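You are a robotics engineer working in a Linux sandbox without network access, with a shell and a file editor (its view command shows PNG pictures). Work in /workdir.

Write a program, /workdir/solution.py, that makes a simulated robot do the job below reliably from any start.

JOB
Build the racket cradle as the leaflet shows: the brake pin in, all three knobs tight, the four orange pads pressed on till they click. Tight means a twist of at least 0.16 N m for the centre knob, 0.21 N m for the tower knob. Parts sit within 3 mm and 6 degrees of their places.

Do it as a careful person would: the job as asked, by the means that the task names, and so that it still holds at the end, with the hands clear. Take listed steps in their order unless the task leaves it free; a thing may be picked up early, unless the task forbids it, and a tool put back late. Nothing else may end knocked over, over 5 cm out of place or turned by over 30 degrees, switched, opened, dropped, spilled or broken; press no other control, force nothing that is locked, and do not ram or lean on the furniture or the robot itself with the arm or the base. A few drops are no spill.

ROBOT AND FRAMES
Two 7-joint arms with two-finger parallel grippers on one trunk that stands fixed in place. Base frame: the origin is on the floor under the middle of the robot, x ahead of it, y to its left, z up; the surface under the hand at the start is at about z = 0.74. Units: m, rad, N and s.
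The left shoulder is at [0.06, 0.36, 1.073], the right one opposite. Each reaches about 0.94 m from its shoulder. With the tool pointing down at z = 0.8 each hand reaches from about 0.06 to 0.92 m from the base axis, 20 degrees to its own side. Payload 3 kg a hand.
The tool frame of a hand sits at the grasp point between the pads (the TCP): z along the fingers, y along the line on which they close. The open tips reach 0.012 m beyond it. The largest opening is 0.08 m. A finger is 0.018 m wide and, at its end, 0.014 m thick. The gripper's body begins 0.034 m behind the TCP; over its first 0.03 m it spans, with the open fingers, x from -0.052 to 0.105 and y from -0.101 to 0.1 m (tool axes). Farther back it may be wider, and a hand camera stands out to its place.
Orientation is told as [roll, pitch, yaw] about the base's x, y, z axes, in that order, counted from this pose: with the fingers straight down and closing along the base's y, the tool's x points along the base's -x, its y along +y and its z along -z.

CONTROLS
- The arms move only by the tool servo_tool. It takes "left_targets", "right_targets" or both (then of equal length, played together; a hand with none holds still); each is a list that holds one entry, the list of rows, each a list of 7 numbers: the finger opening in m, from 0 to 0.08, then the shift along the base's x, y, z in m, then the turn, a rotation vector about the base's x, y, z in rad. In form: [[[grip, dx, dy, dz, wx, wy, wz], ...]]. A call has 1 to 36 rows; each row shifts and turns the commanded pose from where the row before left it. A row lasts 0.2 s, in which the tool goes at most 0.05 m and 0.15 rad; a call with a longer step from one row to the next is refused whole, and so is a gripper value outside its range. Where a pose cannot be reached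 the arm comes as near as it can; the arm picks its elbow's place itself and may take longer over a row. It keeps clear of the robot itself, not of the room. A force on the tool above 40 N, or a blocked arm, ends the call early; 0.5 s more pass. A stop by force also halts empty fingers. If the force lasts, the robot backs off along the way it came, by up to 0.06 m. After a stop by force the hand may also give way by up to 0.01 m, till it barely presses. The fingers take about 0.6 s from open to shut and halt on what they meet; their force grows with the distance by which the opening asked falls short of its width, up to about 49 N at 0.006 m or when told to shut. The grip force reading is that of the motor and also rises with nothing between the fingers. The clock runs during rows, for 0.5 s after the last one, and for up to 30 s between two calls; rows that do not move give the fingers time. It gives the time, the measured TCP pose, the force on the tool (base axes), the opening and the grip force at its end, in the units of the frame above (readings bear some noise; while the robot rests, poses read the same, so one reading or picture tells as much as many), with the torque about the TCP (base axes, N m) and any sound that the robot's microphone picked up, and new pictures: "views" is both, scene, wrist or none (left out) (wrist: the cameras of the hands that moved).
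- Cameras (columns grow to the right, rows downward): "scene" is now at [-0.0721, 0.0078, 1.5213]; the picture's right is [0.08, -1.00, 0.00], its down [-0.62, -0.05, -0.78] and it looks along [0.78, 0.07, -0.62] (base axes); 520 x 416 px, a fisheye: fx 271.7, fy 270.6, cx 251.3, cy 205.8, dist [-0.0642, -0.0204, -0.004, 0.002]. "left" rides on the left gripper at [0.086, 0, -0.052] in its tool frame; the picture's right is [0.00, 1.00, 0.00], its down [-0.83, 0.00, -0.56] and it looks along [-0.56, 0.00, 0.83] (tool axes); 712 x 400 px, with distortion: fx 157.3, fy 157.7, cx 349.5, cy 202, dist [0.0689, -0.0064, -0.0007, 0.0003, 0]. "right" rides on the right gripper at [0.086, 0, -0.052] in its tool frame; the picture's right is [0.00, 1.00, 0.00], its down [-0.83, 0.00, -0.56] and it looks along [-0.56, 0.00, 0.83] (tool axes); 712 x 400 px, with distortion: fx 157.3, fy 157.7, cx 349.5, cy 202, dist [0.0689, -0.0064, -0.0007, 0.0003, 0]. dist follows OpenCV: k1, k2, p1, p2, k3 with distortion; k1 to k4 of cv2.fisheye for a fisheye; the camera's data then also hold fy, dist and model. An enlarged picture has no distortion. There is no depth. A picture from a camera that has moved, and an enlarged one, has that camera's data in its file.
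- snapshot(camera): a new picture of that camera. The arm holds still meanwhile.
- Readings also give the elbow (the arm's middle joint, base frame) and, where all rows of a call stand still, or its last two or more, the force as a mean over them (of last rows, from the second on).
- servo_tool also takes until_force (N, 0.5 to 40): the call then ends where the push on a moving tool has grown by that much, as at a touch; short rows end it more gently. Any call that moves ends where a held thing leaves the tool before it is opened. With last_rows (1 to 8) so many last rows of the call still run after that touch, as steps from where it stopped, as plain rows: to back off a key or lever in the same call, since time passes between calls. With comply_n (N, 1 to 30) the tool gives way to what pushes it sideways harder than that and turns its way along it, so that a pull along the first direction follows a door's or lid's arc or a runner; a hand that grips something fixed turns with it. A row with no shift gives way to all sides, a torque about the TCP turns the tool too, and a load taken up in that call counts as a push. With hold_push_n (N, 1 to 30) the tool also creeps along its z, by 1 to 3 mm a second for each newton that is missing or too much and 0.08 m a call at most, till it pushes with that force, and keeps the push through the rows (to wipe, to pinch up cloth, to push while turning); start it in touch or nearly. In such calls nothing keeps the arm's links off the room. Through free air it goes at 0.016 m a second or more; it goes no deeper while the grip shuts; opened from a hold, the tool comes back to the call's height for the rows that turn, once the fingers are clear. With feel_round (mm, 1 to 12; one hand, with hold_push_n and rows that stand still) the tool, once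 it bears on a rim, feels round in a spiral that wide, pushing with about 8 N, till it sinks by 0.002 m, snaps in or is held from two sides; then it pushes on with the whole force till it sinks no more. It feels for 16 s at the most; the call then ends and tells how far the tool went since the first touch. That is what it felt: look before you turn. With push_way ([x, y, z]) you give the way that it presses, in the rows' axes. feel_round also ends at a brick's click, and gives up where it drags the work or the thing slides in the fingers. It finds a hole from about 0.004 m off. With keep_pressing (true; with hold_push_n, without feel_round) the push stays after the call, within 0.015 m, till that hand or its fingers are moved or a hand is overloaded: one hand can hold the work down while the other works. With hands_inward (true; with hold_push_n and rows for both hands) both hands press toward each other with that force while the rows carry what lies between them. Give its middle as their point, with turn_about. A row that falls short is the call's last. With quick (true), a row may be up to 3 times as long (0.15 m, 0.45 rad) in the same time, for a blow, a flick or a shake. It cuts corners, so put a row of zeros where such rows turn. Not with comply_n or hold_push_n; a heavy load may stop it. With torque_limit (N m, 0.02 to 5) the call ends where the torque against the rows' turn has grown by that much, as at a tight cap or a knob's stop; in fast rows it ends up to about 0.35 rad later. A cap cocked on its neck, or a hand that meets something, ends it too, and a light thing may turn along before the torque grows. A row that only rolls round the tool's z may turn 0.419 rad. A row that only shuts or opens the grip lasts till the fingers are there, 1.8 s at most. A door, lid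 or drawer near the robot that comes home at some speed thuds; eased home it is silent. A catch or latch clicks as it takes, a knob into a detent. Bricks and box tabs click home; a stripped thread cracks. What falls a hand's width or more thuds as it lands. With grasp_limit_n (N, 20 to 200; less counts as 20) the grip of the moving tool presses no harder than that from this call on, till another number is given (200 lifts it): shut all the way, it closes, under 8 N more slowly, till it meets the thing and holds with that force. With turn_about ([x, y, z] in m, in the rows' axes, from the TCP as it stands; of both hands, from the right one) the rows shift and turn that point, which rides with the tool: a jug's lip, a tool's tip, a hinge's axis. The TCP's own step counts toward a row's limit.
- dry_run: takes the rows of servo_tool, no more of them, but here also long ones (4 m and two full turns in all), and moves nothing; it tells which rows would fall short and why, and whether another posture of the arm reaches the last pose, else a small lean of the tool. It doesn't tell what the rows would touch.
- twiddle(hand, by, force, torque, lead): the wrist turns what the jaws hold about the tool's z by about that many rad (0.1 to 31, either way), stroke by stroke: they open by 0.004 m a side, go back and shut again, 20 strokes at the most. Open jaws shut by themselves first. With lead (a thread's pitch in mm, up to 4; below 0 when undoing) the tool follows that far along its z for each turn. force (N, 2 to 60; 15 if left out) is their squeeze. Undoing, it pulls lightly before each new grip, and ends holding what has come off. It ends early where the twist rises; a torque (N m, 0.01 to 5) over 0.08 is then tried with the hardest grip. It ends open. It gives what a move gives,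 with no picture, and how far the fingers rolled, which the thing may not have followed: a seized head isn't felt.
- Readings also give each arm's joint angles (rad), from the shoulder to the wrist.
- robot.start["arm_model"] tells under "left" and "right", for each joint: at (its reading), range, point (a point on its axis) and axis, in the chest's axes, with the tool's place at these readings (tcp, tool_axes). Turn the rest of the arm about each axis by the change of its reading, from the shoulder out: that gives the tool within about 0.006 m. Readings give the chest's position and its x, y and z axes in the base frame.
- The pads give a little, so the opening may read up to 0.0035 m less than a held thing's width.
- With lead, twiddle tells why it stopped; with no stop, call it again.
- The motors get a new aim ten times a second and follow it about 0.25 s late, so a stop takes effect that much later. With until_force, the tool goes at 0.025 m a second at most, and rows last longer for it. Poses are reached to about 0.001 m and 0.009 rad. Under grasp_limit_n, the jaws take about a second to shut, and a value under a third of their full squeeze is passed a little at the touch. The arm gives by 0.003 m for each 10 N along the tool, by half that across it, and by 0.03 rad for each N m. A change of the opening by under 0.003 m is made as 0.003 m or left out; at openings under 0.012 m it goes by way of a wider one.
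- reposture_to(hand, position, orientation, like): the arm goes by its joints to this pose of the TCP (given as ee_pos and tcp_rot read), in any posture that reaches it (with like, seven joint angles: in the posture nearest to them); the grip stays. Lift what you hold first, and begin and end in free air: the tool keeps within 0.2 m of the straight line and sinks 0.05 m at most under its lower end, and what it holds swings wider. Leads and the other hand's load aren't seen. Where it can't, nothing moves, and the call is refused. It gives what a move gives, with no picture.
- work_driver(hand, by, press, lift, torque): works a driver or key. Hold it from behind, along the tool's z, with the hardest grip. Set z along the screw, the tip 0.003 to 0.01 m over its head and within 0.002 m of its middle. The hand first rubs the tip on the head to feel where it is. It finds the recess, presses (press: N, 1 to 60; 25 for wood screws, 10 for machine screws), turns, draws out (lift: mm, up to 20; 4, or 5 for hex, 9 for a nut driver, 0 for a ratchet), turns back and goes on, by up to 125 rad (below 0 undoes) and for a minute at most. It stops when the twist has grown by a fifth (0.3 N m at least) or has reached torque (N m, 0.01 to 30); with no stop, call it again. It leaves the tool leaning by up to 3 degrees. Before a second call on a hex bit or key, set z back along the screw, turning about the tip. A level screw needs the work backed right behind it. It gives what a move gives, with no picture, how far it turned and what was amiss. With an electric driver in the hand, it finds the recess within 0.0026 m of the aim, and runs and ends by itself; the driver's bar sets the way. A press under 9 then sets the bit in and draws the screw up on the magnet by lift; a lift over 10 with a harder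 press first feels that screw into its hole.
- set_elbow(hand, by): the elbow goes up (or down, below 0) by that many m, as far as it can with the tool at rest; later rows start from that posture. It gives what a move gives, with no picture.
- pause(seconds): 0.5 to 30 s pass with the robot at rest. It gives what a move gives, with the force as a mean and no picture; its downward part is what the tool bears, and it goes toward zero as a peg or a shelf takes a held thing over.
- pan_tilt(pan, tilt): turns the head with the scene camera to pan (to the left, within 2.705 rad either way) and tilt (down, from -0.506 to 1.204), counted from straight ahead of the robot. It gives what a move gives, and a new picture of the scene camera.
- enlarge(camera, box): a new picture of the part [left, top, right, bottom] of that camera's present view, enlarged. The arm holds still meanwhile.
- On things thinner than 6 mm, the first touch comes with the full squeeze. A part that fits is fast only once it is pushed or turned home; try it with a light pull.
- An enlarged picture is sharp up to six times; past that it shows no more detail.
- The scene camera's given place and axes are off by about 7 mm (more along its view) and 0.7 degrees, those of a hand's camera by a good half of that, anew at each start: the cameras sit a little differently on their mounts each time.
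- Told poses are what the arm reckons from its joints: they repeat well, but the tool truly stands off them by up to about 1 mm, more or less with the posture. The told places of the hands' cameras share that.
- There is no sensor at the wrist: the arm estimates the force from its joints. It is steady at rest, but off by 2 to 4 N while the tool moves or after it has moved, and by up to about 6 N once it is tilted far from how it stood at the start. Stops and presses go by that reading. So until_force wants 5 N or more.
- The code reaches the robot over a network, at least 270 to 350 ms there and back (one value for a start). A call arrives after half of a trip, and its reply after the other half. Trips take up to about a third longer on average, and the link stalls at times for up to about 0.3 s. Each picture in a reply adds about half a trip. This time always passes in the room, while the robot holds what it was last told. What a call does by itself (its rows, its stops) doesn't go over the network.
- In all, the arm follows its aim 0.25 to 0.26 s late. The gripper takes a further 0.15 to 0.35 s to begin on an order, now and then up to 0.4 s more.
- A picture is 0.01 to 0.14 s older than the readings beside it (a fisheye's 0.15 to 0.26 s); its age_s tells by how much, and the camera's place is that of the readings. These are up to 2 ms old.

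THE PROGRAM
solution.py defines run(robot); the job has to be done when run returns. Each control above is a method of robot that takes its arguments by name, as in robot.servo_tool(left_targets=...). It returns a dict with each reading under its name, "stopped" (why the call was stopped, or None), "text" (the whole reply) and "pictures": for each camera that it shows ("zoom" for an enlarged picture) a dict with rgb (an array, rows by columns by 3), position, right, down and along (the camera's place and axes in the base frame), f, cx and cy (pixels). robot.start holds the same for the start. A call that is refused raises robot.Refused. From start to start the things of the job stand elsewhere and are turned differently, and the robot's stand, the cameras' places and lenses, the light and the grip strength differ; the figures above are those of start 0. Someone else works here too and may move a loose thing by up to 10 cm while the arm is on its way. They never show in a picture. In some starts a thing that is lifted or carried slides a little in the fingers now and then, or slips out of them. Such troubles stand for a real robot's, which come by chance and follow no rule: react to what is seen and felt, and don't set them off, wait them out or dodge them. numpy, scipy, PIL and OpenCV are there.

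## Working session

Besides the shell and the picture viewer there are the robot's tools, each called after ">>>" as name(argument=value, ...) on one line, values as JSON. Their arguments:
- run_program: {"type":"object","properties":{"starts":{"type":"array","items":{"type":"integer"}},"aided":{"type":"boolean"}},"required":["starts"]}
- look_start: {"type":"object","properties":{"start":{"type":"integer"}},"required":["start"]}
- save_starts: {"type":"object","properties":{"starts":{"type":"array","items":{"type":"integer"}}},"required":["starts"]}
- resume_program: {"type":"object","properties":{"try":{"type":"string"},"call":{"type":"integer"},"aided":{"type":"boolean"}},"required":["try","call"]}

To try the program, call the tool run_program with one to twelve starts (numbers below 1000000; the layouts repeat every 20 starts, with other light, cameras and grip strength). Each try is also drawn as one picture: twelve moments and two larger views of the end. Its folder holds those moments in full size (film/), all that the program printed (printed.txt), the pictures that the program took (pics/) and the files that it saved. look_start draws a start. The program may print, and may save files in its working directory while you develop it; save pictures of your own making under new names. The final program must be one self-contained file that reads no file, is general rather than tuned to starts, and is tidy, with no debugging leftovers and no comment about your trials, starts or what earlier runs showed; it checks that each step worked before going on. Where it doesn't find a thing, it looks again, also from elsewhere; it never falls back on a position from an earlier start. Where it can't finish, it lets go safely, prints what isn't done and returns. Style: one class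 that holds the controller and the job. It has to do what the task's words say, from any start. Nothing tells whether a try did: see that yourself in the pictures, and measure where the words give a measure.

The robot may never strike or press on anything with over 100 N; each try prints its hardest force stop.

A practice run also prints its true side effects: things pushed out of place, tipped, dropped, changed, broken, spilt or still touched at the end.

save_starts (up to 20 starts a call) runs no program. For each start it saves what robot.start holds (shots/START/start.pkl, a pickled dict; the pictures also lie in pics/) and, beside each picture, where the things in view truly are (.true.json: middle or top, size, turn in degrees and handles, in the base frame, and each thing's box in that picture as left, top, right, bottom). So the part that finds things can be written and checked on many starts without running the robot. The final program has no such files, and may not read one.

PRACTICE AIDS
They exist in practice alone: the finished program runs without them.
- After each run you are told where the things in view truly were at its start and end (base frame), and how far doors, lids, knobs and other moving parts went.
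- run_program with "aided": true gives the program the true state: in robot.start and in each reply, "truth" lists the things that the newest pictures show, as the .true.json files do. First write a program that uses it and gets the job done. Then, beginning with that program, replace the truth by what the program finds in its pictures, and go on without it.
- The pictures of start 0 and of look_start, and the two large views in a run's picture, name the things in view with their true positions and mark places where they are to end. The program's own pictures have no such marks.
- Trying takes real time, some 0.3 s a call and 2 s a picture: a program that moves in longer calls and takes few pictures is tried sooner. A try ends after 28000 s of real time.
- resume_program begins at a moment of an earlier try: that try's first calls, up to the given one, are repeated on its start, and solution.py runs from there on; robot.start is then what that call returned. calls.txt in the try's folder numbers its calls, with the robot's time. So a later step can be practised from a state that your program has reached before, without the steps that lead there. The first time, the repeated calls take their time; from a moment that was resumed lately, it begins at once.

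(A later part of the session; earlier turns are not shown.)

```bash
cd /workdir; wc -l src/*.py; cat src/f_job.py | sed -n 1,520p
```

```text
   185 src/a_geometry.py
   128 src/b_models.py
   188 src/c_edges.py
   359 src/d_finding.py
   270 src/e_reach.py
  1270 src/f_job.py
  2400 total
# ---------------------------------------------------------------------------------- the controller

HOMES = {'left': frame((330, 445, 1120), tool_axes(-QUARTER_TURN)), 'right': frame((300, -580, 1120), FINGERS_DOWN)}
SURE, PLAIN = 0.4, 0.62  # How well a picture must bear out a part to count at all, and to be beyond doubt.
LOOKOUTS = [(-70, 0, 340), (0, 110, 260), (0, -110, 260)]  # Where a camera stands, from a place that it searches.
LONGEST_STRETCH = 714.0
LAMP = np.array([-488.0, -181.0])  # The lamp's pole, from the table's near left corner.
REACH = {'tower knob': (365, 770), 'pad': (365, 820)}  # The distances from a shoulder at which these can be fastened.
TIGHT = 0.4  # The twist to which the knobs are tightened, in N m.
STROKE = 2.0  # The turn of one stroke on a knob.
SLACK = 1.3  # The turn back that frees what a tight knob clamps.
PITCH = 1.0  # The pitch of the knobs' threads.


class CradleBuilder:
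    """Holds what is known of the table, moves the arms and builds the cradle.

    A step that goes wrong raises RuntimeError; it is then tried afresh from a new look.
    """

    def __init__(self, robot):
        self.robot = robot
        self.readings = dict(robot.start)
        self.things = []
        self.bounds = np.array([(150, -900), (FAR, 900)])
        self.left, self.right = self.hands = [self.new_hand(name) for name in HOMES]
        self.busy = None
        self.base = None
        self.cradle = []
        self.last_seen = {kind: [] for kind in PARTS}
        self.blanks = {kind: [] for kind in PARTS}
        self.clicks = 0
        self.doubts = []

    def new_hand(self, name):
        start = self.robot.start
        hand = Record(name=name, chain=arm_chain(start['arm_model'][name], start), opening=80.0, held=None, grasp=None,
                      held_width=0.0, bias=np.zeros(3), source=None, room=80.0, mount=np.eye(4), tint=TABLE_TINT,
                      home=HOMES[name], barred=[])
        picture = start['pictures'][name]
        axes = Rotation.from_matrix(np.transpose([picture['right'], picture['down'], picture['along']])).as_matrix()
        hand.camera = inverse(self.tool(hand)) @ frame(np.array(picture['position']) * 1000, axes)
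        hand.lens = Record(f=picture['f'], axis=np.array([picture['cx'], picture['cy']]), bend=picture['dist'][:2],
                           size=np.array(picture['rgb'].shape[1::-1]))
        return hand

    # Readings and plain moves

    def call(self, control, **arguments):
        reply = getattr(self.robot, control)(**arguments)
        self.readings.update(reply)
        self.clicks += any(sound in str(reply.get('heard')) for sound in ('snap', 'click'))
        return reply

    def tool(self, hand):
        axes = Rotation.from_euler('xyz', self.readings[f'{hand.name}_tcp_rot']).as_matrix() @ FINGERS_DOWN
        return frame(np.array(self.readings[f'{hand.name}_ee_pos']) * 1000, axes)

    def joints(self, hand):
        return np.array(self.readings[f'{hand.name}_joint angles'])

    def width(self, hand):
        return self.readings[f'{hand.name}_gripper_width'] * 1000

    def play(self, hand, poses, **options):
        """Moves the tool through the poses, one to a row, and returns the last reply."""
        poses = [self.tool(hand), *poses]
        rows = [np.r_[hand.opening / 1000, (b - a)[:3, 3] / 1000, rotvec(b[:3, :3] @ a[:3, :3].T)].tolist()
                for a, b in zip(poses, poses[1:])]
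        for first in range(0, len(rows), 36):
            reply = self.call('servo_tool', **{f'{hand.name}_targets': [rows[first:first + 36]]}, **options)
            self.check_hold(hand, reply)
            if reply['stopped']:
                break
        return reply

    def move(self, hand, goal, step=20.0):
        """Moves straight through free air, unless the hand is as good as there."""
        miss = goal - self.tool(hand)
        if norm(miss[:3, 3]) > 2.5 or np.abs(miss[:3, :3]).max() > 0.02:
            self.arrive(hand, goal, self.play(hand, poses_between(self.tool(hand), goal, step)))

    def swing_to(self, hand, goal, joints):
        """Goes to the goal by the joints, and ends with the elbow up; tells whether the robot agreed to."""
        angles = Rotation.from_matrix(goal[:3, :3] @ FINGERS_DOWN).as_euler('xyz')
        try:
            reply = self.call('reposture_to', hand=hand.name, position=(goal[:3, 3] / 1000).tolist(),
                              orientation=angles.tolist(), like=joints.tolist())
        except self.robot.Refused:
            return False
        self.check_hold(hand, reply)
        self.arrive(hand, goal, reply)
        return True

    def arrive(self, hand, goal, reply):
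        if reply['stopped'] or norm((goal - self.tool(hand))[:3, 3]) > 15:
            hand.barred.append(goal)
            raise RuntimeError(f'the {hand.name} arm stopped: {reply["stopped"] or "it fell short"}')

    def feel_down(self, hand, goal, force=7.0, step=4.0):
        """Moves toward the goal until something is met, and tells how far above it the tool stopped."""
        self.play(hand, poses_between(self.tool(hand), goal, step=step), until_force=force)
        return self.tool(hand)[2, 3] - goal[2, 3]

    def lift(self, hand, by):
        poses = poses_between(self.tool(hand), shifted(self.tool(hand), by * UP), step=12)
        if stopped := self.play(hand, poses)['stopped']:
            raise RuntimeError(f'the {hand.name} arm stopped: {stopped}')

    def draw_up(self, hand, by):
        """Lifts the held part gently; tells whether it came free."""
        poses = poses_between(self.tool(hand), shifted(self.tool(hand), by * UP), step=3)
        return not self.play(hand, poses, until_force=14)['stopped']

    def jaws(self, hand, opening, **options):
        hand.opening = float(opening)
        self.play(hand, [self.tool(hand)], **options)

    def check_hold(self, hand, reply):
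        """If the part has left the fingers, notes where it has to be looked for."""
        if hand.held and (self.width(hand) < hand.held_width - 6 or 'left the tool' in (reply['stopped'] or '')):
            part, hand.held = hand.held, None
            self.last_seen[part.kind].append(self.tool(hand)[:3, 3])
            self.jaws(hand, hand.room)
            raise RuntimeError(f'the {part.kind} slipped out of the fingers')

    # Ways through the room

    def ground(self, margin, heights=None):
        """The heights that a hand has to stay above."""
        return widened(height_map(self.things) if heights is None else heights, margin)

    def has_room(self, hand, posture, ground):
        """Tells whether the arm keeps off the things, the wall, the lamp, both shoulders and the other hand's home."""
        links = link_points(posture)
        points = np.vstack([links, apply(posture.tool, HAND_CORNERS)])
        (x, y, z), corner = points.T, self.bounds.diagonal()
        taken = (y > corner[1] - 20) | (norm(points[:, :2] - corner - LAMP) < 60)
        for other in self.hands:
            taken |= (norm((points - other.chain.points[1])[:, :2]) < (105 if other is hand else 140)) & (z < 1150)
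        taken |= (z > 1085) & ((x < self.right.home[0, 3] + 150) & (y < -450) if hand is self.left
                               else (x < self.left.home[0, 3] + 120) & (y > 365))
        return not taken.any() and overlap(ground, links) < 3

    def reaches(self, hand, tool, ground):
        """Tells whether the arm has room for a pose, and has not already failed to get to one like it."""
        posture = not any(alike(tool, pose) for pose in hand.barred) and elbow_up(hand.chain, tool)
        return bool(posture) and self.has_room(hand, posture, ground)

    def outline_points(self, hand):
        if hand.held:
            return np.vstack([hand_points(self.width(hand)), apply(hand.grasp, hand.held.shape.skin)])
        return hand_points(self.width(hand), hand.opening)

    def legs(self, hand, stops, ground):
        """The postures from stop to stop, or None.

        The first and the last leg are straight; those between go by the joints where the elbow would drift outward.
        """
        legs, joints = [], self.joints(hand)
        for index, (start, stop) in enumerate(zip([self.tool(hand), *stops], stops)):
            postures = follow(hand.chain, joints, poses_between(start, stop, 50, 0.25))
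            clear = postures and (index == 0 or all(self.has_room(hand, posture, ground) for posture in postures))
            by_joints = 0 < index < len(stops) - 1 and not (clear and abs(postures[-1].joints[2]) < 0.35)
            if by_joints:
                end = elbow_up(hand.chain, stop, 0.08)
                count = end and int(np.abs(end.joints - joints).max() / 0.04) + 2
                postures = end and [posture_of(hand.chain, between)
                                    for between in np.linspace(joints, end.joints, count)]
                clear = end and all(self.has_room(hand, posture, ground) for posture in postures[count // 4::3])
            if not clear:
                return None
            joints = postures[-1].joints
            legs.append(Record(stop=stop, postures=postures, by_joints=by_joints))
        return legs

    def route(self, hand, goal):
        """The lowest way to the goal, or None: up, then across and round in some order, then down."""
        a, b, points, ground = self.tool(hand), goal, self.outline_points(hand), self.ground(10)
        middle = (a[:3, 3] + b[:3, 3]) / 4 + np.r_[hand.chain.points[1, :2] + (450, 0), min(a[2, 3], b[2, 3])] / 2
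        ways = [[a, b], [a, frame(b[:3, 3], a[:3, :3]), b], [a, frame(a[:3, 3], b[:3, :3]), b],
                [a, frame(middle, a[:3, :3]), frame(middle, b[:3, :3]), b], [a, frame(middle, FINGERS_DOWN), b]]
        levels = [8 + max(pose[2, 3] + overlap(ground, apply(pose, points)) for p, q in zip([a, *way], way)
                          for pose in poses_between(p, q, 12, 0.1)) for way in ways]
        for extra, index in itertools.product((0, 70), np.argsort(levels + 25 * np.arange(len(ways)))):
            level = levels[index] + extra
            for _ in range(4):
                legs = self.legs(hand, [raised(stop, level) for stop in ways[index]] + [goal], ground)
                if not legs:
                    break
                lack = max([overlap(ground, apply(posture.tool, points)) + 8
                            for leg in legs if leg.by_joints for posture in leg.postures], default=0)
                if lack < 1:
                    return legs
                level = max(level, min(a[2, 3], b[2, 3])) + lack + 4
        return None

    def travel(self, hand, goal):
        """Takes the hand, and what it holds, over everything on the table to the goal."""
        if self.busy not in (None, hand):
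            self.park(self.busy)
        self.busy = hand
        for leg in self.route(hand, goal) or self.relax(hand) and self.route(hand, goal) or [None]:
            if leg and not leg.by_joints:
                self.move(hand, leg.stop, 25 if leg.stop is goal or hand.held else 48)
            elif not (leg and (self.swing_to(hand, leg.stop, leg.postures[-1].joints) or self.lead_along(hand, leg))):
                hand.barred.append(goal)
                raise RuntimeError(f'the {hand.name} arm finds no way')
        if not hand.held and abs(self.width(hand) - hand.opening) > 2.5:
            self.jaws(hand, hand.opening)

    def relax(self, hand):
        """Moves a stretched or cramped arm a little toward its middle reach; tells whether it had room to."""
        start, ground, points = self.tool(hand), self.ground(3), self.outline_points(hand)
        outward = (start[:3, 3] - hand.chain.points[1]) * (1, 1, 0)
        way = unit(outward) * np.clip(540 - norm(outward), -60, 60)
        for share, turn, up in itertools.product((1, 0.5), (0, 0.7, -0.7), (40, 15, 0)):
            poses = poses_between(start, shifted(start, share * rot(0, 0, turn) @ way + up * UP), 6)
            end = follow(hand.chain, self.joints(hand), poses[-1:])
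            clear = all(overlap(ground, apply(pose, points)) < 0 for pose in poses)
            if end and clear and self.has_room(hand, end[0], ground):
                self.move(hand, poses[-1], 12)
                return True
        return False

    def lead_along(self, hand, leg):
        """Leads the tool in rows along a leg that was meant for the joints; tells whether the arm had room for that."""
        stops, ground = [self.tool(hand)] + [posture.tool for posture in leg.postures[::-3][::-1]], self.ground(10)
        poses = [pose for a, b in zip(stops, stops[1:]) for pose in poses_between(a, b, 25)]
        postures = follow(hand.chain, self.joints(hand), poses)
        if not (postures and all(self.has_room(hand, posture, ground) for posture in postures[len(postures) // 4:])):
            return False
        self.arrive(hand, leg.stop, self.play(hand, poses))
        return True

    def park(self, hand):
        """Takes a hand out of the other's way: to its home, or a little ahead of it if the elbow lacks room there."""
        homes, ground = [shifted(HOMES[hand.name], ahead * X) for ahead in (0, 35, 70)], self.ground(10)
        self.busy, hand.home = hand, next((home for home in homes if self.reaches(hand, home, ground)), homes[0])
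        self.travel(hand, hand.home)
        self.busy = None

    # Looking

    def picture(self, hand, point=None, radius=None):
        """An enlarged picture of the ball around a point, or of all that the camera sees, once the arm is at rest."""
        self.check_hold(hand, self.call('pause', seconds=0.5))
        lens, tool = hand.lens, self.tool(hand)
        middle, half = lens.size / 2, lens.size / 2
        if point is not None:
            ball = point + radius * np.array([X, Y, -X, -Y, 0.5 * UP, -0.5 * UP])
            local = apply(inverse(tool @ hand.camera @ hand.mount), ball)
            flat = np.clip(local[:, :2] / np.maximum(local[:, 2:], 5), -2, 2)
            square = np.minimum(norm(flat) ** 2, 5)[:, None]
            pixels = flat * (1 + lens.bend[0] * square + lens.bend[1] * square ** 2) * lens.f + lens.axis
            pixels = np.clip(pixels, 0, lens.size)
            half = half * np.clip((np.ptp(pixels, axis=0) / lens.size).max(), 1 / 6, 1)
            middle = np.clip((pixels.min(0) + pixels.max(0)) / 2, half, lens.size - half)
        corners = [round(float(edge)) for edge in (*(middle - half), *(middle + half))]
        zoom = self.call('enlarge', camera=hand.name, box=corners)['pictures']['zoom']
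        view = view_of(zoom, tool @ hand.camera, hand.mount)
        view.masks = colour_masks(view, hand.tint)
        view.screens = [Record(kind='hand', shape=hand_shape(self.width(hand)), pose=tool)]
        if hand.held:
            hand.held.pose = tool @ hand.grasp
            view.screens.append(hand.held)
< truncated lines 274-277 >
...ball around a point; with the other hand if this one is empty and can't get there."""
        for viewer in [hand] if hand.held else sorted(self.hands, key=lambda other: other is not hand):
            tool = self.viewpoint(viewer, point, offset, radius)
            if tool is not None:
                self.travel(viewer, tool)
                return self.picture(viewer, point, radius)
        raise RuntimeError(f'the {hand.name} hand finds no place to look from')

    def viewpoint(self, hand, point, offset, radius):
        """The tool's pose that brings its camera as near to the offset from a point as the arm allows, or None."""
        ground, points, now = self.ground(10), self.outline_points(hand), self.tool(hand)
        inward = unit((hand.chain.points[1] + (400, 0, 0) - point) * (1, 1, 0))
        yaws = np.r_[np.arctan2(-now[1, 0], -now[0, 0]), np.arange(-12, 12) * np.pi / 12]
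        options = []
        for yaw, tilt, back in itertools.product(yaws, (0, 0.3, -0.3), (0, 50, 110, 180, 260)):
            axes, eye = tool_axes(yaw, tilt), point + offset + back * inward
            tool = frame(eye - axes @ hand.camera[:3, 3], axes)
            across, down, along = (point - eye) @ axes @ hand.camera[:3, :3]
            high = np.arctan2(down, along) - np.arctan2(radius, norm(point - eye)) * 0.75
            if abs(across) < along and down < 0.15 * along and stretch(hand.chain, tool) < LONGEST_STRETCH:
                turn = np.arccos(np.clip((np.trace(now[:3, :3].T @ axes) - 1) / 2, -1, 1))
                cost = 0.3 * turn + 2 * abs(tilt) + back / 50 + 8 * max(0, -0.9 - high) + self.effort(hand, tool)
                options.append((cost, tool))
        best = (np.inf, None)
        for cost, tool in sorted(options, key=lambda option: option[0])[:150]:
            rise = max(0, 12 + overlap(ground, apply(tool, points))) if cost < best[0] else BLOCKED
            if rise < 250 and cost + rise / 60 < best[0] and self.reaches(hand, shifted(tool, rise * UP), ground):
                best = (cost + rise / 60, shifted(tool, rise * UP))
        return best[1]

    def hand_near(self, point):
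        return min(self.hands, key=lambda hand: norm((point - hand.chain.points[1])[:2]) - 120 * (hand is self.busy))

    def of(self, kind):
        return [thing for thing in self.things if thing.kind == kind]

    def loose(self, kind=None):
        return [thing for thing in self.things
                if thing.kind in PARTS and not thing.carrier and kind in (None, thing.kind)]

    def sure(self, kind):
        return [part for part in self.loose(kind) if part.score >= SURE]

    def without(self, *gone):
        return [thing for thing in self.things if not any(thing is other for other in gone)]

    def notice(self, view, wanted=PARTS):
        """Follows the loose parts that the view shows, and looks for those that are not where they were."""
        for thing in self.loose():
            others = self.without(thing)
            if shown_share(view, thing, others) > 0.75:
                trials = [copied(thing), copied(thing)]
                slide(view, trials[1], 10, others)
                for trial in trials:
                    refine([view], trial, [4, 4, 0.4, 0.003, 0.003, 0.1], reaches_for(view, trial, 2.5), others)
                best = max(trials, key=lambda trial: rate([view], trial, others))
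                thing.score, thing.pose = best.score, best.pose if best.score > SURE else thing.pose
        for least, kind in itertools.product((PLAIN, SURE), PARTS):
            if self.missing(kind) and (kind in wanted or least > SURE):
                known = self.without(*(thing for thing in self.loose() if thing.score < SURE))
                found = list(filter(self.credible, detect(view, kind, known, self.bounds + [[-20], [20]], least)))
                for shelf in known if wanted == [kind] and least == SURE else []:
                    if shelf.kind in ('bar', 'arm') and shelf.carrier and not found:
                        found = list(filter(self.credible, detect_on(shelf, view, kind, known)))
                self.things += found
                self.forget_surplus(kind)

    def missing(self, kind):
        return SHAPES[kind].count - len(self.of(kind)) + sum(thing.score < SURE for thing in self.loose(kind))

    def credible(self, find):
        """A faint find is not believed off the table, behind the leaflet, or where a close look has shown nothing."""
        spot = centre(find)
        on_table = (spot[:2] > self.bounds[0]).all() and (spot[:2] < self.bounds[1]).all()
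        screened = any(x > 0 and abs(y) < 230 for x, y, _ in
                       (apply(inverse(leaflet.pose), spot) for leaflet in self.of('leaflet')))
        refuted = any(norm(spot - blank) < 30 for blank in self.blanks[find.kind])
        return find.score > PLAIN or on_table and not (screened or refuted)

    def forget(self, part):
        self.things = self.without(part)
        self.last_seen[part.kind].append(centre(part))

    def forget_surplus(self, kind):
        """Forgets the least certain loose parts, if more of a kind are known than the kit holds."""
        ranked = sorted(self.loose(kind), key=lambda thing: thing.score)
        for thing in ranked[:max(0, len(self.of(kind)) - SHAPES[kind].count)]:
            self.forget(thing)

    def overlook(self, point, offset=(-70, 0, 390), wanted=PARTS):
        view = self.look(self.hand_near(point), np.r_[point[:2], TABLE + 10], np.array(offset), 215)
        self.notice(view, wanted)
        return view

    def search(self, kind):
        """Looks for the missing parts of a kind where they were last seen and on the trays, then everywhere."""
        likely, trays = [], [centre(tray) for tray in self.things if tray.kind in TRAYS]
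        doubtful = [centre(part) for part in self.loose(kind) if part.score < SURE]
        for place in doubtful + self.last_seen[kind][:-5:-1] + trays:
            likely += [place] if all(norm((place - other)[:2]) > 70 for other in likely) else []
        (near, right), (_, left) = self.bounds
        grid = [np.array([x, y, TABLE]) for x in np.arange(near + 100, min(near + 500, 950), 190)
                for y in np.linspace(right + 130, left - 150, 6)]
        grid.sort(key=lambda place: min(norm(place - other) for other in likely))
        for index, (offset, place) in enumerate(itertools.product(LOOKOUTS, likely + grid)):
            if not self.missing(kind) or index >= len(likely) and self.sure(kind):
                return
            with contextlib.suppress(RuntimeError):
                self.overlook(place, offset, [kind])
        if not self.sure(kind):
            raise LookupError(f'no {kind} is to be seen on the table')

    def take_stock(self):
        """Looks from several sides for the parts not yet seen, before the growing cradle can shut them in."""
        places = [centre(self.of(kind)[0]) for kind in ('right tray', 'base', 'left tray')]
        for offset, place in itertools.product(LOOKOUTS, places):
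            if any(map(self.missing, PARTS)):
                with contextlib.suppress(RuntimeError):
                    self.overlook(place, offset)

    def inspect(self, hand, part):
        """Measures a loose part in two close views; returns it, or the one of its kind that now lies there, or None."""
        kind, radius, point = part.kind, part.shape.radius, centre(part)
        height = max(150, 1.3 * radius + 40) * UP
        lying = 0.8 < lean(part.pose) < 2.4
        side = 75 * unit(part.pose[:3, 2] * (1, 1, 0)) if lying else 45 * unit(self.tool(hand)[:3, 1] * (1, 1, 0))
        views = [self.look(hand, point, height + side, radius + 60)]
        self.notice(views[0], [kind])
        others = self.without(part, *(thing for thing in self.loose(kind) if norm(centre(thing) - point) < 20))
        slide(views[0], part, 10, others)
        views.append(self.look(hand, point, height - side, radius + 60))
        around = point[:2] + [[-radius - 15], [radius + 15]]
        rivals = [part] + [rival for view in views for rival in detect(view, kind, others, around, 0.25)]
        best = max(rivals, key=lambda rival: settle(views, rival, others))
        if best.score < 0.3:
            self.things = others
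            self.forget(part)
            self.blanks[kind].append(point)
            self.notice(views[1], [kind])
            return None
        if kind == 'pad':
            find_hole_end(views, best)
            settle(views, best, others, 1.5)
        best.pose, best.score = grounded(best, others), max(best.score, SURE + 0.05)
        self.things = others + [best]
        return best

    def survey(self):
        """Finds the table, what stands on it and the parts, and calibrates both cameras."""
        self.things, views = [], []
        for hand, place in ((self.right, (400, -300, 1110)), (self.left, (400, 200, 1110))):
            self.travel(hand, frame(place, FINGERS_DOWN))
            views.append(self.picture(hand))
            self.take_tint(hand, views[-1], np.array([(450, -450), (950, 450)]))
        self.base = self.find_fixture('base', views, self.bounds)
        self.cradle = [self.base]
        self.bounds, middle = table_bounds(views, self.base), centre(self.base)
        for hand, view in zip((self.right, self.left), views):
            self.take_tint(hand, view, self.bounds)
        trays = [self.find_fixture(kind, views, np.where(keep, self.bounds, middle[1]))
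                 for kind, keep in zip(TRAYS, ([[1, 0], [1, 1]], [[1, 1], [1, 0]]))]
        self.find_rear()
        for hand, tray in zip(self.hands, trays):
            self.calibrate(hand, tray)
        self.find_rear()
        self.take_stock()

    def take_tint(self, hand, view, bounds):
        hand.tint = table_tint(view, bounds, self.things)
        view.masks = colour_masks(view, hand.tint)

    def find_rear(self):
        """Finds the bar and the leaflet behind the base; if no leaflet shows, all room behind the bar is shunned."""
        middle, others, bars, leaflets = centre(self.base), self.without(*self.of('bar'), *self.of('leaflet')), [], []
        bounds = np.array([(middle[0] + 130, self.bounds[0, 1]), self.bounds[1]])
        for hand, side in ((self.left, 0), (self.right, -60), (self.left, 160), (self.right, -220)):
            view = self.look(hand, middle + (150, 0, -30), np.array([-150, side, 400]), 330)
            bars = detect(view, 'bar', others, self.bounds, SURE)[:1] or bars
            leaflets += find_leaflet(view, others + bars, bounds) if bars else []
            if any(leaflet.score > 0.88 for leaflet in leaflets):
                break
        behind = thing_of('leaflet', frame(bars[0].pose[:3, 3] + 85 * X if bars else self.base.pose[:3, 3] + 280 * X))
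        self.things = others + bars + [max(leaflets + [behind], key=lambda leaflet: leaflet.score)]

    def find_fixture(self, kind, views, bounds):
        """Takes the best match in the views; while there is none, looks from further places."""
        views = list(views)
        for place in [(560, 100, 1110), (560, -250, 1110), (560, 380, 1110), None]:
            others = self.without(*self.of(kind))
            found = [thing for view in views for thing in detect(view, kind, others, bounds, 0.35)]
            if found:
                self.things.append(max(found, key=lambda thing: thing.score))
                return self.things[-1]
            if place:
                hand = self.hand_near(np.array(place))
                self.travel(hand, frame(place, FINGERS_DOWN))
                views = [self.picture(hand)]
        raise LookupError(f'the {kind} is not to be seen')

    def calibrate(self, hand, tray):
        """Finds how the camera sits on the hand from the parts on a tray, seen with the hand turned several ways."""
        wanted = [kind for kind in PARTS if (kind in ('arm', 'support')) == (hand is self.left) and kind != 'bar']
        first = self.look(hand, centre(tray), np.array([-70, 0, 390]), 215)
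        self.take_tint(hand, first, self.bounds)
        settle([first], tray, self.things, 10)
        self.notice(first, wanted)
        marks = [part for part in self.loose() if part.kind in wanted and part.score > 0.5 and lean(part.pose) < 0.1]
        for mark in marks:
            mark.pose = resting(mark.shape, rot(0, 0, heading(mark.pose)), centre(mark), self.things)
        middle, ground, views = np.r_[min(centre(tray)[0], 720), centre(tray)[1], TABLE], self.ground(10), [first]
        for x, y, yaw in ((-60, 0, -1.7), (-25, -45, 0), (85, 45, 0), (0, 0, 1.7), (-70, 0, 1.9)):
            pose = frame(middle + (x, y, 160), tool_axes(yaw))
            if self.reaches(hand, pose, ground):
                self.travel(hand, pose)
                views.append(self.picture(hand, middle, 135))
        sightings = [sighting(view, mark, self.things) for view in views for mark in marks]
        hand.mount = fit_mount([seen for seen in sightings if seen], marks, hand.mount)
        first.pose = first.told @ hand.mount
        settle([first], tray, self.things, 8)
        self.notice(first, wanted)

    # Planning

    def plan(self, part, seats, slack, others=None, grips=None):
        """The cheapest way for one hand to take the part to one of the seats, or None.

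        The hand may let go up to slack mm above the seat where it has no room further down.
        """
        heights = height_map(self.without(part) if others is None else others)
        grips = grips_of(part, HOLDS[part.kind], heights) if grips is None else grips
        if not grips:
            return None
        takes = np.array([grip.tool for grip in grips])
        puts = seats[None] @ (inverse(part.pose) @ takes)[:, None]
        turns = np.arccos(np.clip(((seats * part.pose)[:, :3, :3].sum((1, 2)) - 1) / 2, -1, 1))
        awkward = (np.array([[grip.cost] for grip in grips]) + 0.1 * turns + 0.6 * slant(puts) ** 2
                   + 2 * np.maximum(-puts[..., 2, 0] - 0.3, 0))
        costs = np.array([awkward + self.effort(hand, puts) + self.effort(hand, takes)[:, None]
                          + 0.2 * (hand is not self.busy) for hand in self.hands])
        grounds = [self.ground(margin, heights) for margin in (5, 2)]
        known = {}

        def room(side, tool, grip, least):
            """How far the hand must stay above the pose, and what that costs; None if it can't get there."""
            key = side, grip.opening, grip.width, least, (np.round(tool, 2) + 0).tobytes()
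            if key not in known:
                points = apply(tool, hand_points(grip.opening, grip.width))
                rises = [max(0, 1.2 + overlap(ground, points)) for ground in grounds]
                cost, rise = min((0.6 * index + 0.08 * rise + BLOCKED * (rise > least), rise)
                                 for index, rise in enumerate(rises))
                fits = cost < BLOCKED and all(self.reaches(self.hands[side], shifted(tool, up * UP), grounds[0])
```

```bash
cd /workdir; sed -n 520,900p src/f_job.py
```

```text
                fits = cost < BLOCKED and all(self.reaches(self.hands[side], shifted(tool, up * UP), grounds[0])
                                              for up in (rise, 70))
                known[key] = (cost, rise) if fits else None
            return known[key]

        best = None
        for index in np.argsort(costs, axis=None)[:4000]:
            side, which, seat = np.unravel_index(index, costs.shape)
            cost, grip = costs[side, which, seat], grips[which]
            if cost > (best.cost - 0.05 if best else BLOCKED) or len(known) > 500:
                break
            end = room(side, puts[which, seat], grip, slack)
            if end and (not best or cost + end[0] < best.cost) and room(side, grip.tool, grip, 2):
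                best = Record(cost=cost + end[0], hand=self.hands[side], grip=grip, seat=seats[seat], early=end[1])
        return best

    @staticmethod
    def effort(hand, tools):
        """A cost for poses far out or with the camera turned away from the shoulder; huge where out of reach."""
        reach = stretch(hand.chain, tools)
        facing = (unit((hand.chain.points[1] - tools[..., :3, 3])[..., :2]) * unit(tools[..., :2, 0])).sum(-1)
        barred = (reach > LONGEST_STRETCH) | (slant(tools) > 1.65)
        return np.maximum(reach - 660, 0) / 60 + 0.15 * np.arccos(np.clip(facing, -1, 1)) + 2 * BLOCKED * barred

    def attains(self, hand, tool, ground):
        return self.effort(hand, tool) < BLOCKED and self.reaches(hand, tool, ground)

    def in_reach(self, grips):
        ground = self.ground(5)
        return [grip for grip in grips if any(self.attains(hand, grip.tool, ground) for hand in self.hands)]

    def free_places(self, part, axes, shunned=None):
        """Poses with these axes in which the part lies level and clear, on a tray or between the two.

        Those come first that are near the part, roomy, within both arms' reach and out of the cradle's way.
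        """
        others = self.without(part)
        heights = height_map(others)
        high, low = widened(heights, 12), -widened(-heights, 6)
        left, right = (centre(self.of(kind)[0]) for kind in TRAYS)
        xs, ys = np.arange(self.bounds[0, 0] + 50, 860, 20), np.arange(right[1] - 80, left[1] + 81, 20)
        spots = np.stack(np.meshgrid(xs, ys, TABLE), -1).reshape(-1, 3)
        x, y, _ = spots.T
        spots = spots[((x < left[0] + 150) | (y < left[1] - 150)) & ((x < right[0] + 150) | (y > right[1] + 150))]
        reach = np.array([norm((spots - hand.chain.points[1])[:, :2]) for hand in self.hands])
        outside = (np.abs(apply(inverse(self.base.pose), spots)[:, :2]) - (260, 170)).max(1)
        crowding = sum(np.clip(under(widened(heights, room), spots) - TABLE - 12, 0, 50) for room in (40, 70, 100))
        costs = (norm(spots - centre(part)) + 3 * np.maximum(reach.max(0) - 740, 0)
                 + 5 * np.maximum(340 - reach.min(0), 0) + 2 * crowding
                 + (1 if shunned is None else 6) * np.maximum(-outside, 0))
        footprint, chosen = (part.shape.skin - part.shape.middle) @ axes.T, []
        for spot in spots[np.argsort(costs)]:
            points = spot + footprint
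            if (all(norm((spot - centre(other))[:2]) > 60 for other in chosen)
                    and points[:, 0].min() > self.bounds[0, 0] + 30
                    and under(high, points).max() < min(under(low, points).min() + 1, TABLE + 10)
                    and (shunned is None or norm(spot - shunned) > 120 + part.shape.radius)):
                chosen.append(copied(part, pose=resting(part.shape, axes, spot, others)))
                if len(chosen) == 8:
                    break
        return [other.pose for other in chosen]

    def stopover(self, part, onward, shunned=None):
        """A plan that puts the part down on the table, or None; onward gives the cost of going on from there."""
        shape, others = part.shape, self.without(part)
        grips = self.in_reach(grips_of(part, all_holds(part.kind), height_map(others)))
        roll = rot(0, 0, np.arctan2(*part.pose[2, :2]) if is_round(part.kind) and 0.25 < lean(part.pose) < 2.9 else 0)
        turns, found = likenesses(part.kind)[:, :3, :3], []
        rests = [(rest, period) for rest, period in shape.rests if part.kind != 'pin' or abs(rest[2, 2]) < 0.01]
        for rest, period in rests if grips else []:
            ranks = [enumerate(self.free_places(part, rot(0, 0, yaw) @ rest, shunned))
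                     for yaw in np.arange(0, max(period, 0.1), np.pi / 6)]
            for rank, place in sorted(itertools.chain(*ranks), key=lambda ranked: ranked[0]):
                there = copied(part, pose=place)
                for tips in [] if alike(place, part.pose) else ([(0, 0, 0)], 0.27 * np.array([X, Y, -X, -Y])):
                    places = [resting(shape, place[:3, :3] @ rot(*tip) @ roll @ turn, centre(there), others)
                              for tip in tips for turn in turns]
                    plan = self.plan(part, np.array(places), 5, grips=grips)
                    if plan:
                        found += [(cost + plan.cost + 0.2 * rank + 0.3 * len(tips), plan)
                                  for cost in [onward(there)] if cost < BLOCKED]
                        break
                if len(found) > 5:
                    break
            if found:
                return min(found, key=lambda option: option[0])[1]
        return None

    def cost_of(self, part, seats, others):
        plan = self.plan(part, seats, FITS[part.kind].slack, others)
        return plan.cost if plan else BLOCKED

    def foreseen(self, count):
        """The cradle as it will stand after so many steps."""
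        cradle = list(self.cradle)
        for kind, carrier, seat in STEPS[len(cradle):count]:
            cradle.append(thing_of(kind, cradle[carrier].pose @ seat))
        return cradle

    def access(self, part):
        """The cost of taking a loose part past the fixtures and the cradle, as that will stand when the part is due."""
        cradle = self.foreseen(max(index for index, step in enumerate(STEPS) if step[0] == part.kind))
        return self.cost_of(part, part.pose[None], cradle + [thing for thing in self.things if thing.kind in FIXTURES])

    def hindrances(self, part):
        """The loose parts that leave the hand less room to take this one, the worst first."""
        def grips_without(*gone):
            return len(self.in_reach(grips_of(part, all_holds(part.kind), height_map(self.without(part, *gone)))))

        near = [thing for thing in self.loose() if thing is not part and thing.kind != 'bar'
                and norm(centre(thing) - centre(part)) < thing.shape.radius + part.shape.radius + 110]
        gains = [grips_without(thing) - grips_without(*(other for other in near if other is not thing))
                 for thing in near]
        least = grips_without() - grips_without(*near)
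        return [near[index] for index in np.argsort(gains)[::-1] if gains[index] > least]

    def haul(self, bar, seats):
        """A plan that slides the bar by a pair of its rods to where it can be taken by its middle, or None."""
        others, found = self.without(bar), []
        ground = self.ground(8, height_map(others))
        grips = grips_of(bar, ROD_HOLDS, height_map(others))
        turns = (0, 0.12, -0.12, 0.25, -0.25)
        for x, y, turn in itertools.product(range(-15, -136, -20), (0, 25, -25, 50, -50), turns):
            place = shifted(turned(bar.pose, turn * UP, centre(bar)), (x, y, 0))
            if slides_freely(bar, place, ground, 0.05):
                plan = self.plan(bar, place[None], 1, grips=grips)
                onward = self.cost_of(copied(bar, pose=place), seats, others) if plan else BLOCKED
                if onward < BLOCKED:
                    found.append((0.5 * plan.cost + onward + np.hypot(x, y) / 150 + abs(turn), plan))
        return min(found, key=lambda option: option[0])[1] if found else None

    def base_shift(self):
        """A plan for the least slide of the base that brings knobs and pads within reach; None if they will be."""
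        base, heights = self.base, height_map(self.without(self.base))
        late = [thing for thing in self.foreseen(len(STEPS)) if thing.kind in REACH]
        seats = apply(inverse(base.pose), np.array([thing.pose[:3, 3] for thing in late]))
        nearest, farthest = np.transpose([REACH[thing.kind] for thing in late])

        def excess(pose):
            spans = np.array([norm((apply(pose, seats) - hand.chain.points[1])[:, :2]) for hand in self.hands])
            return max(0, np.maximum(nearest - spans, spans - farthest).min(0).max())

        if excess(base.pose) < 12:
            return None
        ground, grips, options = self.ground(8, heights), grips_of(base, BOSS_HOLDS, heights), []
        for x, y, turn in itertools.product(range(-56, 57, 14), range(-42, 43, 14), np.linspace(-1.2, 1.2, 25)):
            place = shifted(turned(base.pose, turn * UP, centre(base)), (x, y, 0))
            if place[0, 3] > self.bounds[0, 0] + 90 and excess(place) < excess(base.pose) - 8:
                options.append((excess(place) / 8 + (np.hypot(x, y) / 45) ** 2 + (turn / 0.45) ** 2, place))
        for _, place in sorted(options, key=lambda option: option[0]):
            if plan := slides_freely(base, place, ground, 0.08) and self.plan(base, place[None], 1, grips=grips):
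                return plan
        return None

    def touches(self, part, ground):
        """The poses in which the shut fingertips of a hand can bear on the top of a part, the most upright first."""
        own, points, found = height_map([part]), hand_points(0), []
        spots = {tuple(apply(part.pose, point).round()) for point, _, _ in all_holds(part.kind)[:3]}
        for tilt, spot, yaw in itertools.product((0, 0.35, -0.35, 0.7, -0.7), sorted(spots), ALL_ROUND):
            tool = frame(spot, tool_axes(yaw, tilt))
            tool = shifted(tool, overlap(own, apply(tool, points[points[:, 2] > 11])) * UP)
            if overlap(own, apply(tool, points)) < 0.5 and overlap(ground, apply(tool, points)) < -3:
                found += [(hand, tool) for hand in self.hands if self.attains(hand, tool, ground)]
        return found

    def outlets(self, part):
        """The straight slides that are free and bring a part to where it can be gripped, the shortest first."""
        others, skin = self.without(part), apply(part.pose, part.shape.skin)
        heights = height_map(others)
        low = height_map([thing for thing in others
                          if apply(thing.pose, thing.shape.corners)[:, 2].min() < skin[:, 2].max()])
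        for length, way in itertools.product((40, 70, 110, 150), np.c_[circle(1, count=16), np.zeros(16)]):
            spot = centre(part) + length * way
            there = copied(part, pose=resting(part.shape, part.pose[:3, :3], spot, others))
            if (np.abs(spot[:2] - self.bounds.mean(0)) < np.ptp(self.bounds, axis=0) / 2 - 50).all() and all(
                    overlap(low, skin + step * way) < 2.5 for step in range(10, length + 1, 10)):
                if len(self.in_reach(grips_of(there, all_holds(part.kind), widened(heights, 12)))) > 1:
                    yield length * way

    # Handling

    def grip(self, part, plan):
        """Grips the part as planned, after a last look at it from between the fingers."""
        hand, grip = plan.hand, plan.grip
        hand.opening = grip.opening
        clearance = 10 + overlap(self.ground(6), apply(grip.tool, hand_points(grip.opening)))
        self.travel(hand, shifted(grip.tool, max(55, clearance) * UP))
        view, others, seen = self.picture(hand, centre(part), part.shape.radius + 15), self.without(part), copied(part)
        slide(view, seen, 6, others)
        refine([view], seen, [2, 2, 0.5, 0.001, 0.001, 0.001], reaches_for(view, seen, 1.5), others)
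        found = agreement(view, seen, others) > 0.25
        if not found and shown_share(view, seen, others) > 0.3:
            part.score = 0.0
            raise RuntimeError(f'the {part.kind} has moved')
        correction = (centre(seen) - centre(part)) * (1, 1, 0) * found
        goal, part.pose = shifted(grip.tool, correction), shifted(part.pose, correction)
        if self.feel_down(hand, shifted(goal, 10 * UP), step=5) > 2.5 or self.feel_down(hand, goal, step=2.5) > 3:
            self.lift(hand, 50)
            raise RuntimeError(f'the fingers met something on their way to the {part.kind}')
        self.jaws(hand, 0, grasp_limit_n=20 if part.kind in SOFT else 200)
        if not -(8 if part.kind in SOFT else 5.5) < self.width(hand) - grip.width < 2.5:
            if self.width(hand) < 2 and part.kind in PARTS and not part.carrier:
                self.blanks[part.kind].append(centre(part))
                self.forget(part)
            self.jaws(hand, grip.opening)
            self.lift(hand, 50)
            raise RuntimeError(f'the fingers missed the {part.kind}')
        grasp = inverse(self.tool(hand)) @ part.pose
        line = grasp[:3, :3] @ part.pose[:3, :3].T @ goal[:3, 1]
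        grasp = turned(grasp, swing(line, Y), apply(grasp, grip.point))
        hand.grasp = shifted(grasp, -apply(grasp, grip.point)[1] * Y)
        hand.held, hand.held_width, hand.room = part, self.width(hand), grip.opening
        self.things, hand.source, hand.bias = others, part.pose, np.zeros(3)

    def take(self, part, plan):
        self.grip(part, plan)
        self.measure_grasp(plan.hand, (0.7, 0.7, 0.35))
        if not self.draw_up(plan.hand, 15):
            self.let_go(plan.hand)
            raise RuntimeError(f'the {part.kind} is caught')

    def drag(self, part, plan):
        """Slides an upright thing to its planned place, without lifting it."""
        hand, motion = plan.hand, plan.seat @ inverse(part.pose)
        self.grip(part, plan)
        hand.held, poses = None, poses_between(self.tool(hand), motion @ self.tool(hand), 4, 0.02)
        self.play(hand, [shifted(pose, UP) for pose in poses], until_force=30)
        pose = self.tool(hand) @ hand.grasp
        part.pose = frame(np.r_[pose[:2, 3], plan.seat[2, 3]], rot(0, 0, heading(pose)))
        self.things.append(part)
        self.jaws(hand, hand.room)
        self.lift(hand, 45)

    def coax(self, part):
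        """Slides a part that no grip can get at into the open, under the fingertips; tells whether it could."""
        ground, points = self.ground(3, height_map(self.without(part))), hand_points(0)
        touches = self.touches(part, ground)
        for shift, (hand, tool) in itertools.product(self.outlets(part) if touches else [], touches):
            poses = poses_between(tool, shifted(tool, shift), 5)
            clear = all(overlap(ground, apply(pose, points)) < -3 for pose in poses)
            if clear and self.reaches(hand, poses[-1], ground):
                hand.opening = 0
                self.travel(hand, shifted(tool, 20 * UP))
                self.feel_down(hand, shifted(tool, -4 * UP), force=6, step=1.5)
                start = shifted(self.tool(hand), -3 * UP)
                self.play(hand, [start, *poses_between(start, shifted(start, shift), 5)], until_force=25)
                self.lift(hand, 30)
                part.pose = resting(part.shape, part.pose[:3, :3], centre(part) + shift, self.without(part))
                self.overlook(centre(part), wanted=[part.kind])
                return True
        return False

    def let_go(self, hand, away=45):
        """Opens the fingers and lifts them clear; the part is taken to stay where it was held."""
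        part, hand.held = hand.held, None
        part.pose = self.tool(hand) @ hand.grasp
        self.things.append(part)
        self.jaws(hand, hand.room)
        self.lift(hand, away)
        return part

    def measure_grasp(self, hand, doubt=(0.3, 0.7, 4)):
        """Finds how the part sits in the fingers; doubt tells how far it may have moved: level, sideways and down.

        The picture is sure of the part's direction, but hardly of its distance: that follows mostly from the doubts.
        """
        part = hand.held
        middle = apply(self.tool(hand) @ hand.grasp, part.shape.middle)
        view = self.picture(hand, middle, min(part.shape.radius + 8, 110))
        view.screens, tool = view.screens[:1], self.tool(hand)
        pose = fit_held(view, copied(part, pose=tool @ shifted(hand.grasp, hand.bias)), tool, self.things)
        if pose is not None:
            seen, down = inverse(tool) @ pose, downward(tool[:3, 1]) @ tool[:3, :3]
            way = unit(apply(seen, part.shape.middle) - hand.camera[:3, 3])
            axes = np.array([cross(Y, down), Y, down]) / np.array(doubt)[:, None]
            slope, miss = axes @ way, axes @ (seen @ inverse(hand.grasp))[:3, 3]
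            hand.bias = way * np.clip((slope @ miss + 0.1 * way @ hand.bias) / (slope @ slope + 0.1), -5, 5)
            hand.grasp = shifted(seen, -hand.bias)

    def put_down(self, part, plan):
        """Takes the part to a place on the table."""
        hand = plan.hand
        self.take(part, plan)
        self.travel(hand, shifted(plan.seat @ inverse(hand.grasp), 30 * UP))
        self.measure_grasp(hand)
        self.set_down(hand, shifted(plan.seat, plan.early * UP))

    def set_down(self, hand, pose):
        goal = pose @ inverse(hand.grasp)
        floor = overlap(self.ground(2), apply(goal, hand_points(hand.room, hand.held_width)))
        self.feel_down(hand, shifted(goal, max(8, floor + 1) * UP), step=5)
        self.feel_down(hand, shifted(goal, max(-1, floor + 0.5) * UP), force=6, step=1.5)
        self.let_go(hand)

    def carry_along(self, thing, pose):
        """Gives a thing of the cradle a new pose, and moves all that sits on it."""
        for other in self.things:
            if other.carrier is thing:
                self.carry_along(other, pose @ inverse(thing.pose) @ other.pose)
        thing.pose = pose

    def track(self, view, thing):
        """Measures a thing of the cradle anew, if the view bears it out; tries further turns until the fit is plain.

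        The bar rocks a little while one of its ends bears more than the other.
        """
        others, best, best_score = self.without(thing), None, 0.35
        play = {'base': (0.02, 2e-4, 2e-4), 'bar': (0.02, 2e-4, 0.01), 'arm': (0.1, 0.003, 0.003)}[thing.kind]
        spins = thing.kind == 'bar' and not any(pin.carrier for pin in self.of('pin'))
        pivot, axes = thing.pose[:3, 3], thing.pose[:3, :3]
        for index, turn in enumerate([0, 0, *np.outer(np.arange(1, 38 if spins else 4), (0.043, -0.043)).ravel()]):
            trial, doubt = copied(thing, pose=turned(thing.pose, turn * UP, pivot)), 5 if index else 2
            if index:
                slide(view, trial, 2 * doubt, others)
            refine([view], trial, [doubt, doubt, *play, doubt / 120], reaches_for(view, trial, 3), others, axes, pivot)
            score = agreement(view, trial, others) - 0.01 * min(index, 3)
            if score > best_score:
                best, best_score = trial, score
            if index and best_score > 0.68:
                break
        if best:
            self.carry_along(thing, best.pose)
        return bool(best)

    def find_cradle(self):
        """Measures the base, its bar and its arms from above; if they have been moved, finds them again."""
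        for offset in ((-40, 0, 260), (-70, 0, 390), (-50, 190, 300), (-50, -190, 300)):
            view = self.look(self.busy, centre(self.base), np.array(offset), 0.85 * offset[2])
            if not self.track(view, self.base):
                found = detect(view, 'base', self.loose(), self.bounds, 0.3)
                if not found:
                    continue
                self.carry_along(self.base, found[0].pose)
            for thing in self.of('bar') + self.of('arm'):
                if thing.carrier:
                    self.track(view, thing)
            return
        raise RuntimeError('the base is not to be seen')

    def askew(self, thing):
        """The angle by which the bar or an arm stands out of line with the base."""
        return (heading(thing.pose) - heading(self.base.pose) + QUARTER_TURN) % HALF_TURN - QUARTER_TURN

    def insert(self, hand, carrier, seat):
        """Lowers the held part onto its rod or into its hole and lets go; the seat is given in the carrier's frame."""
        fit = FITS[hand.held.kind]

        def above(height):
            return carrier.pose @ frame(height * Z) @ seat @ inverse(hand.grasp)

        def height():
            return self.tool(hand)[2, 3] - above(0)[2, 3]

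        for _ in range(4):
            self.aim_at(hand, carrier, apply(carrier.pose @ seat, np.zeros(3)) + fit.entry * UP, above(fit.entry + 25))
            self.travel(hand, above(fit.entry + 22))
            self.measure_grasp(hand)
            seated_hand = apply(above(0), hand_points(hand.room, hand.held_width))
            end = max(fit.short - 1, 1 + overlap(self.ground(2), seated_hand))
            if end > fit.on or not self.reaches(hand, above(end), self.ground(2)):
                raise RuntimeError(f'the {hand.held.kind} has slid too far in the fingers')
            self.move(hand, above(fit.entry + 14), step=6)
            self.feel_down(hand, above(fit.entry + 5), step=3)
            if self.feel_down(hand, above(end), step=2) > 3:
                self.feel_down(hand, above(end), force=12, step=2)
            if height() > (fit.short + 3 if hand.held.kind in KNOBS else fit.on):
                self.play(hand, [self.tool(hand)] * 2, hold_push_n=8, feel_round=4, push_way=[0, 0, -1])
                if max(fit.on, end + 3) < height() < fit.entry - 3:
                    self.feel_down(hand, shifted(self.tool(hand), (end - height()) * UP), force=10, step=2)
            on = height() < fit.on + 1 and norm((self.tool(hand) - above(0))[:2, 3]) < 6
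            if on or not self.draw_up(hand, fit.entry + 12 - height()):
                part = self.let_go(hand, 20 if is_round(hand.held.kind) else 35)
                part.carrier, part.seat = carrier, seat
                return part
            if hand.held.kind == 'pin':
                self.find_cradle()
                if abs(self.askew(*self.of('bar'))) > 0.04:
                    raise RuntimeError('the bar has swung out of line')
        raise RuntimeError(f'the {hand.held.kind} does not go on')

    def aim_at(self, hand, carrier, point, hover):
```

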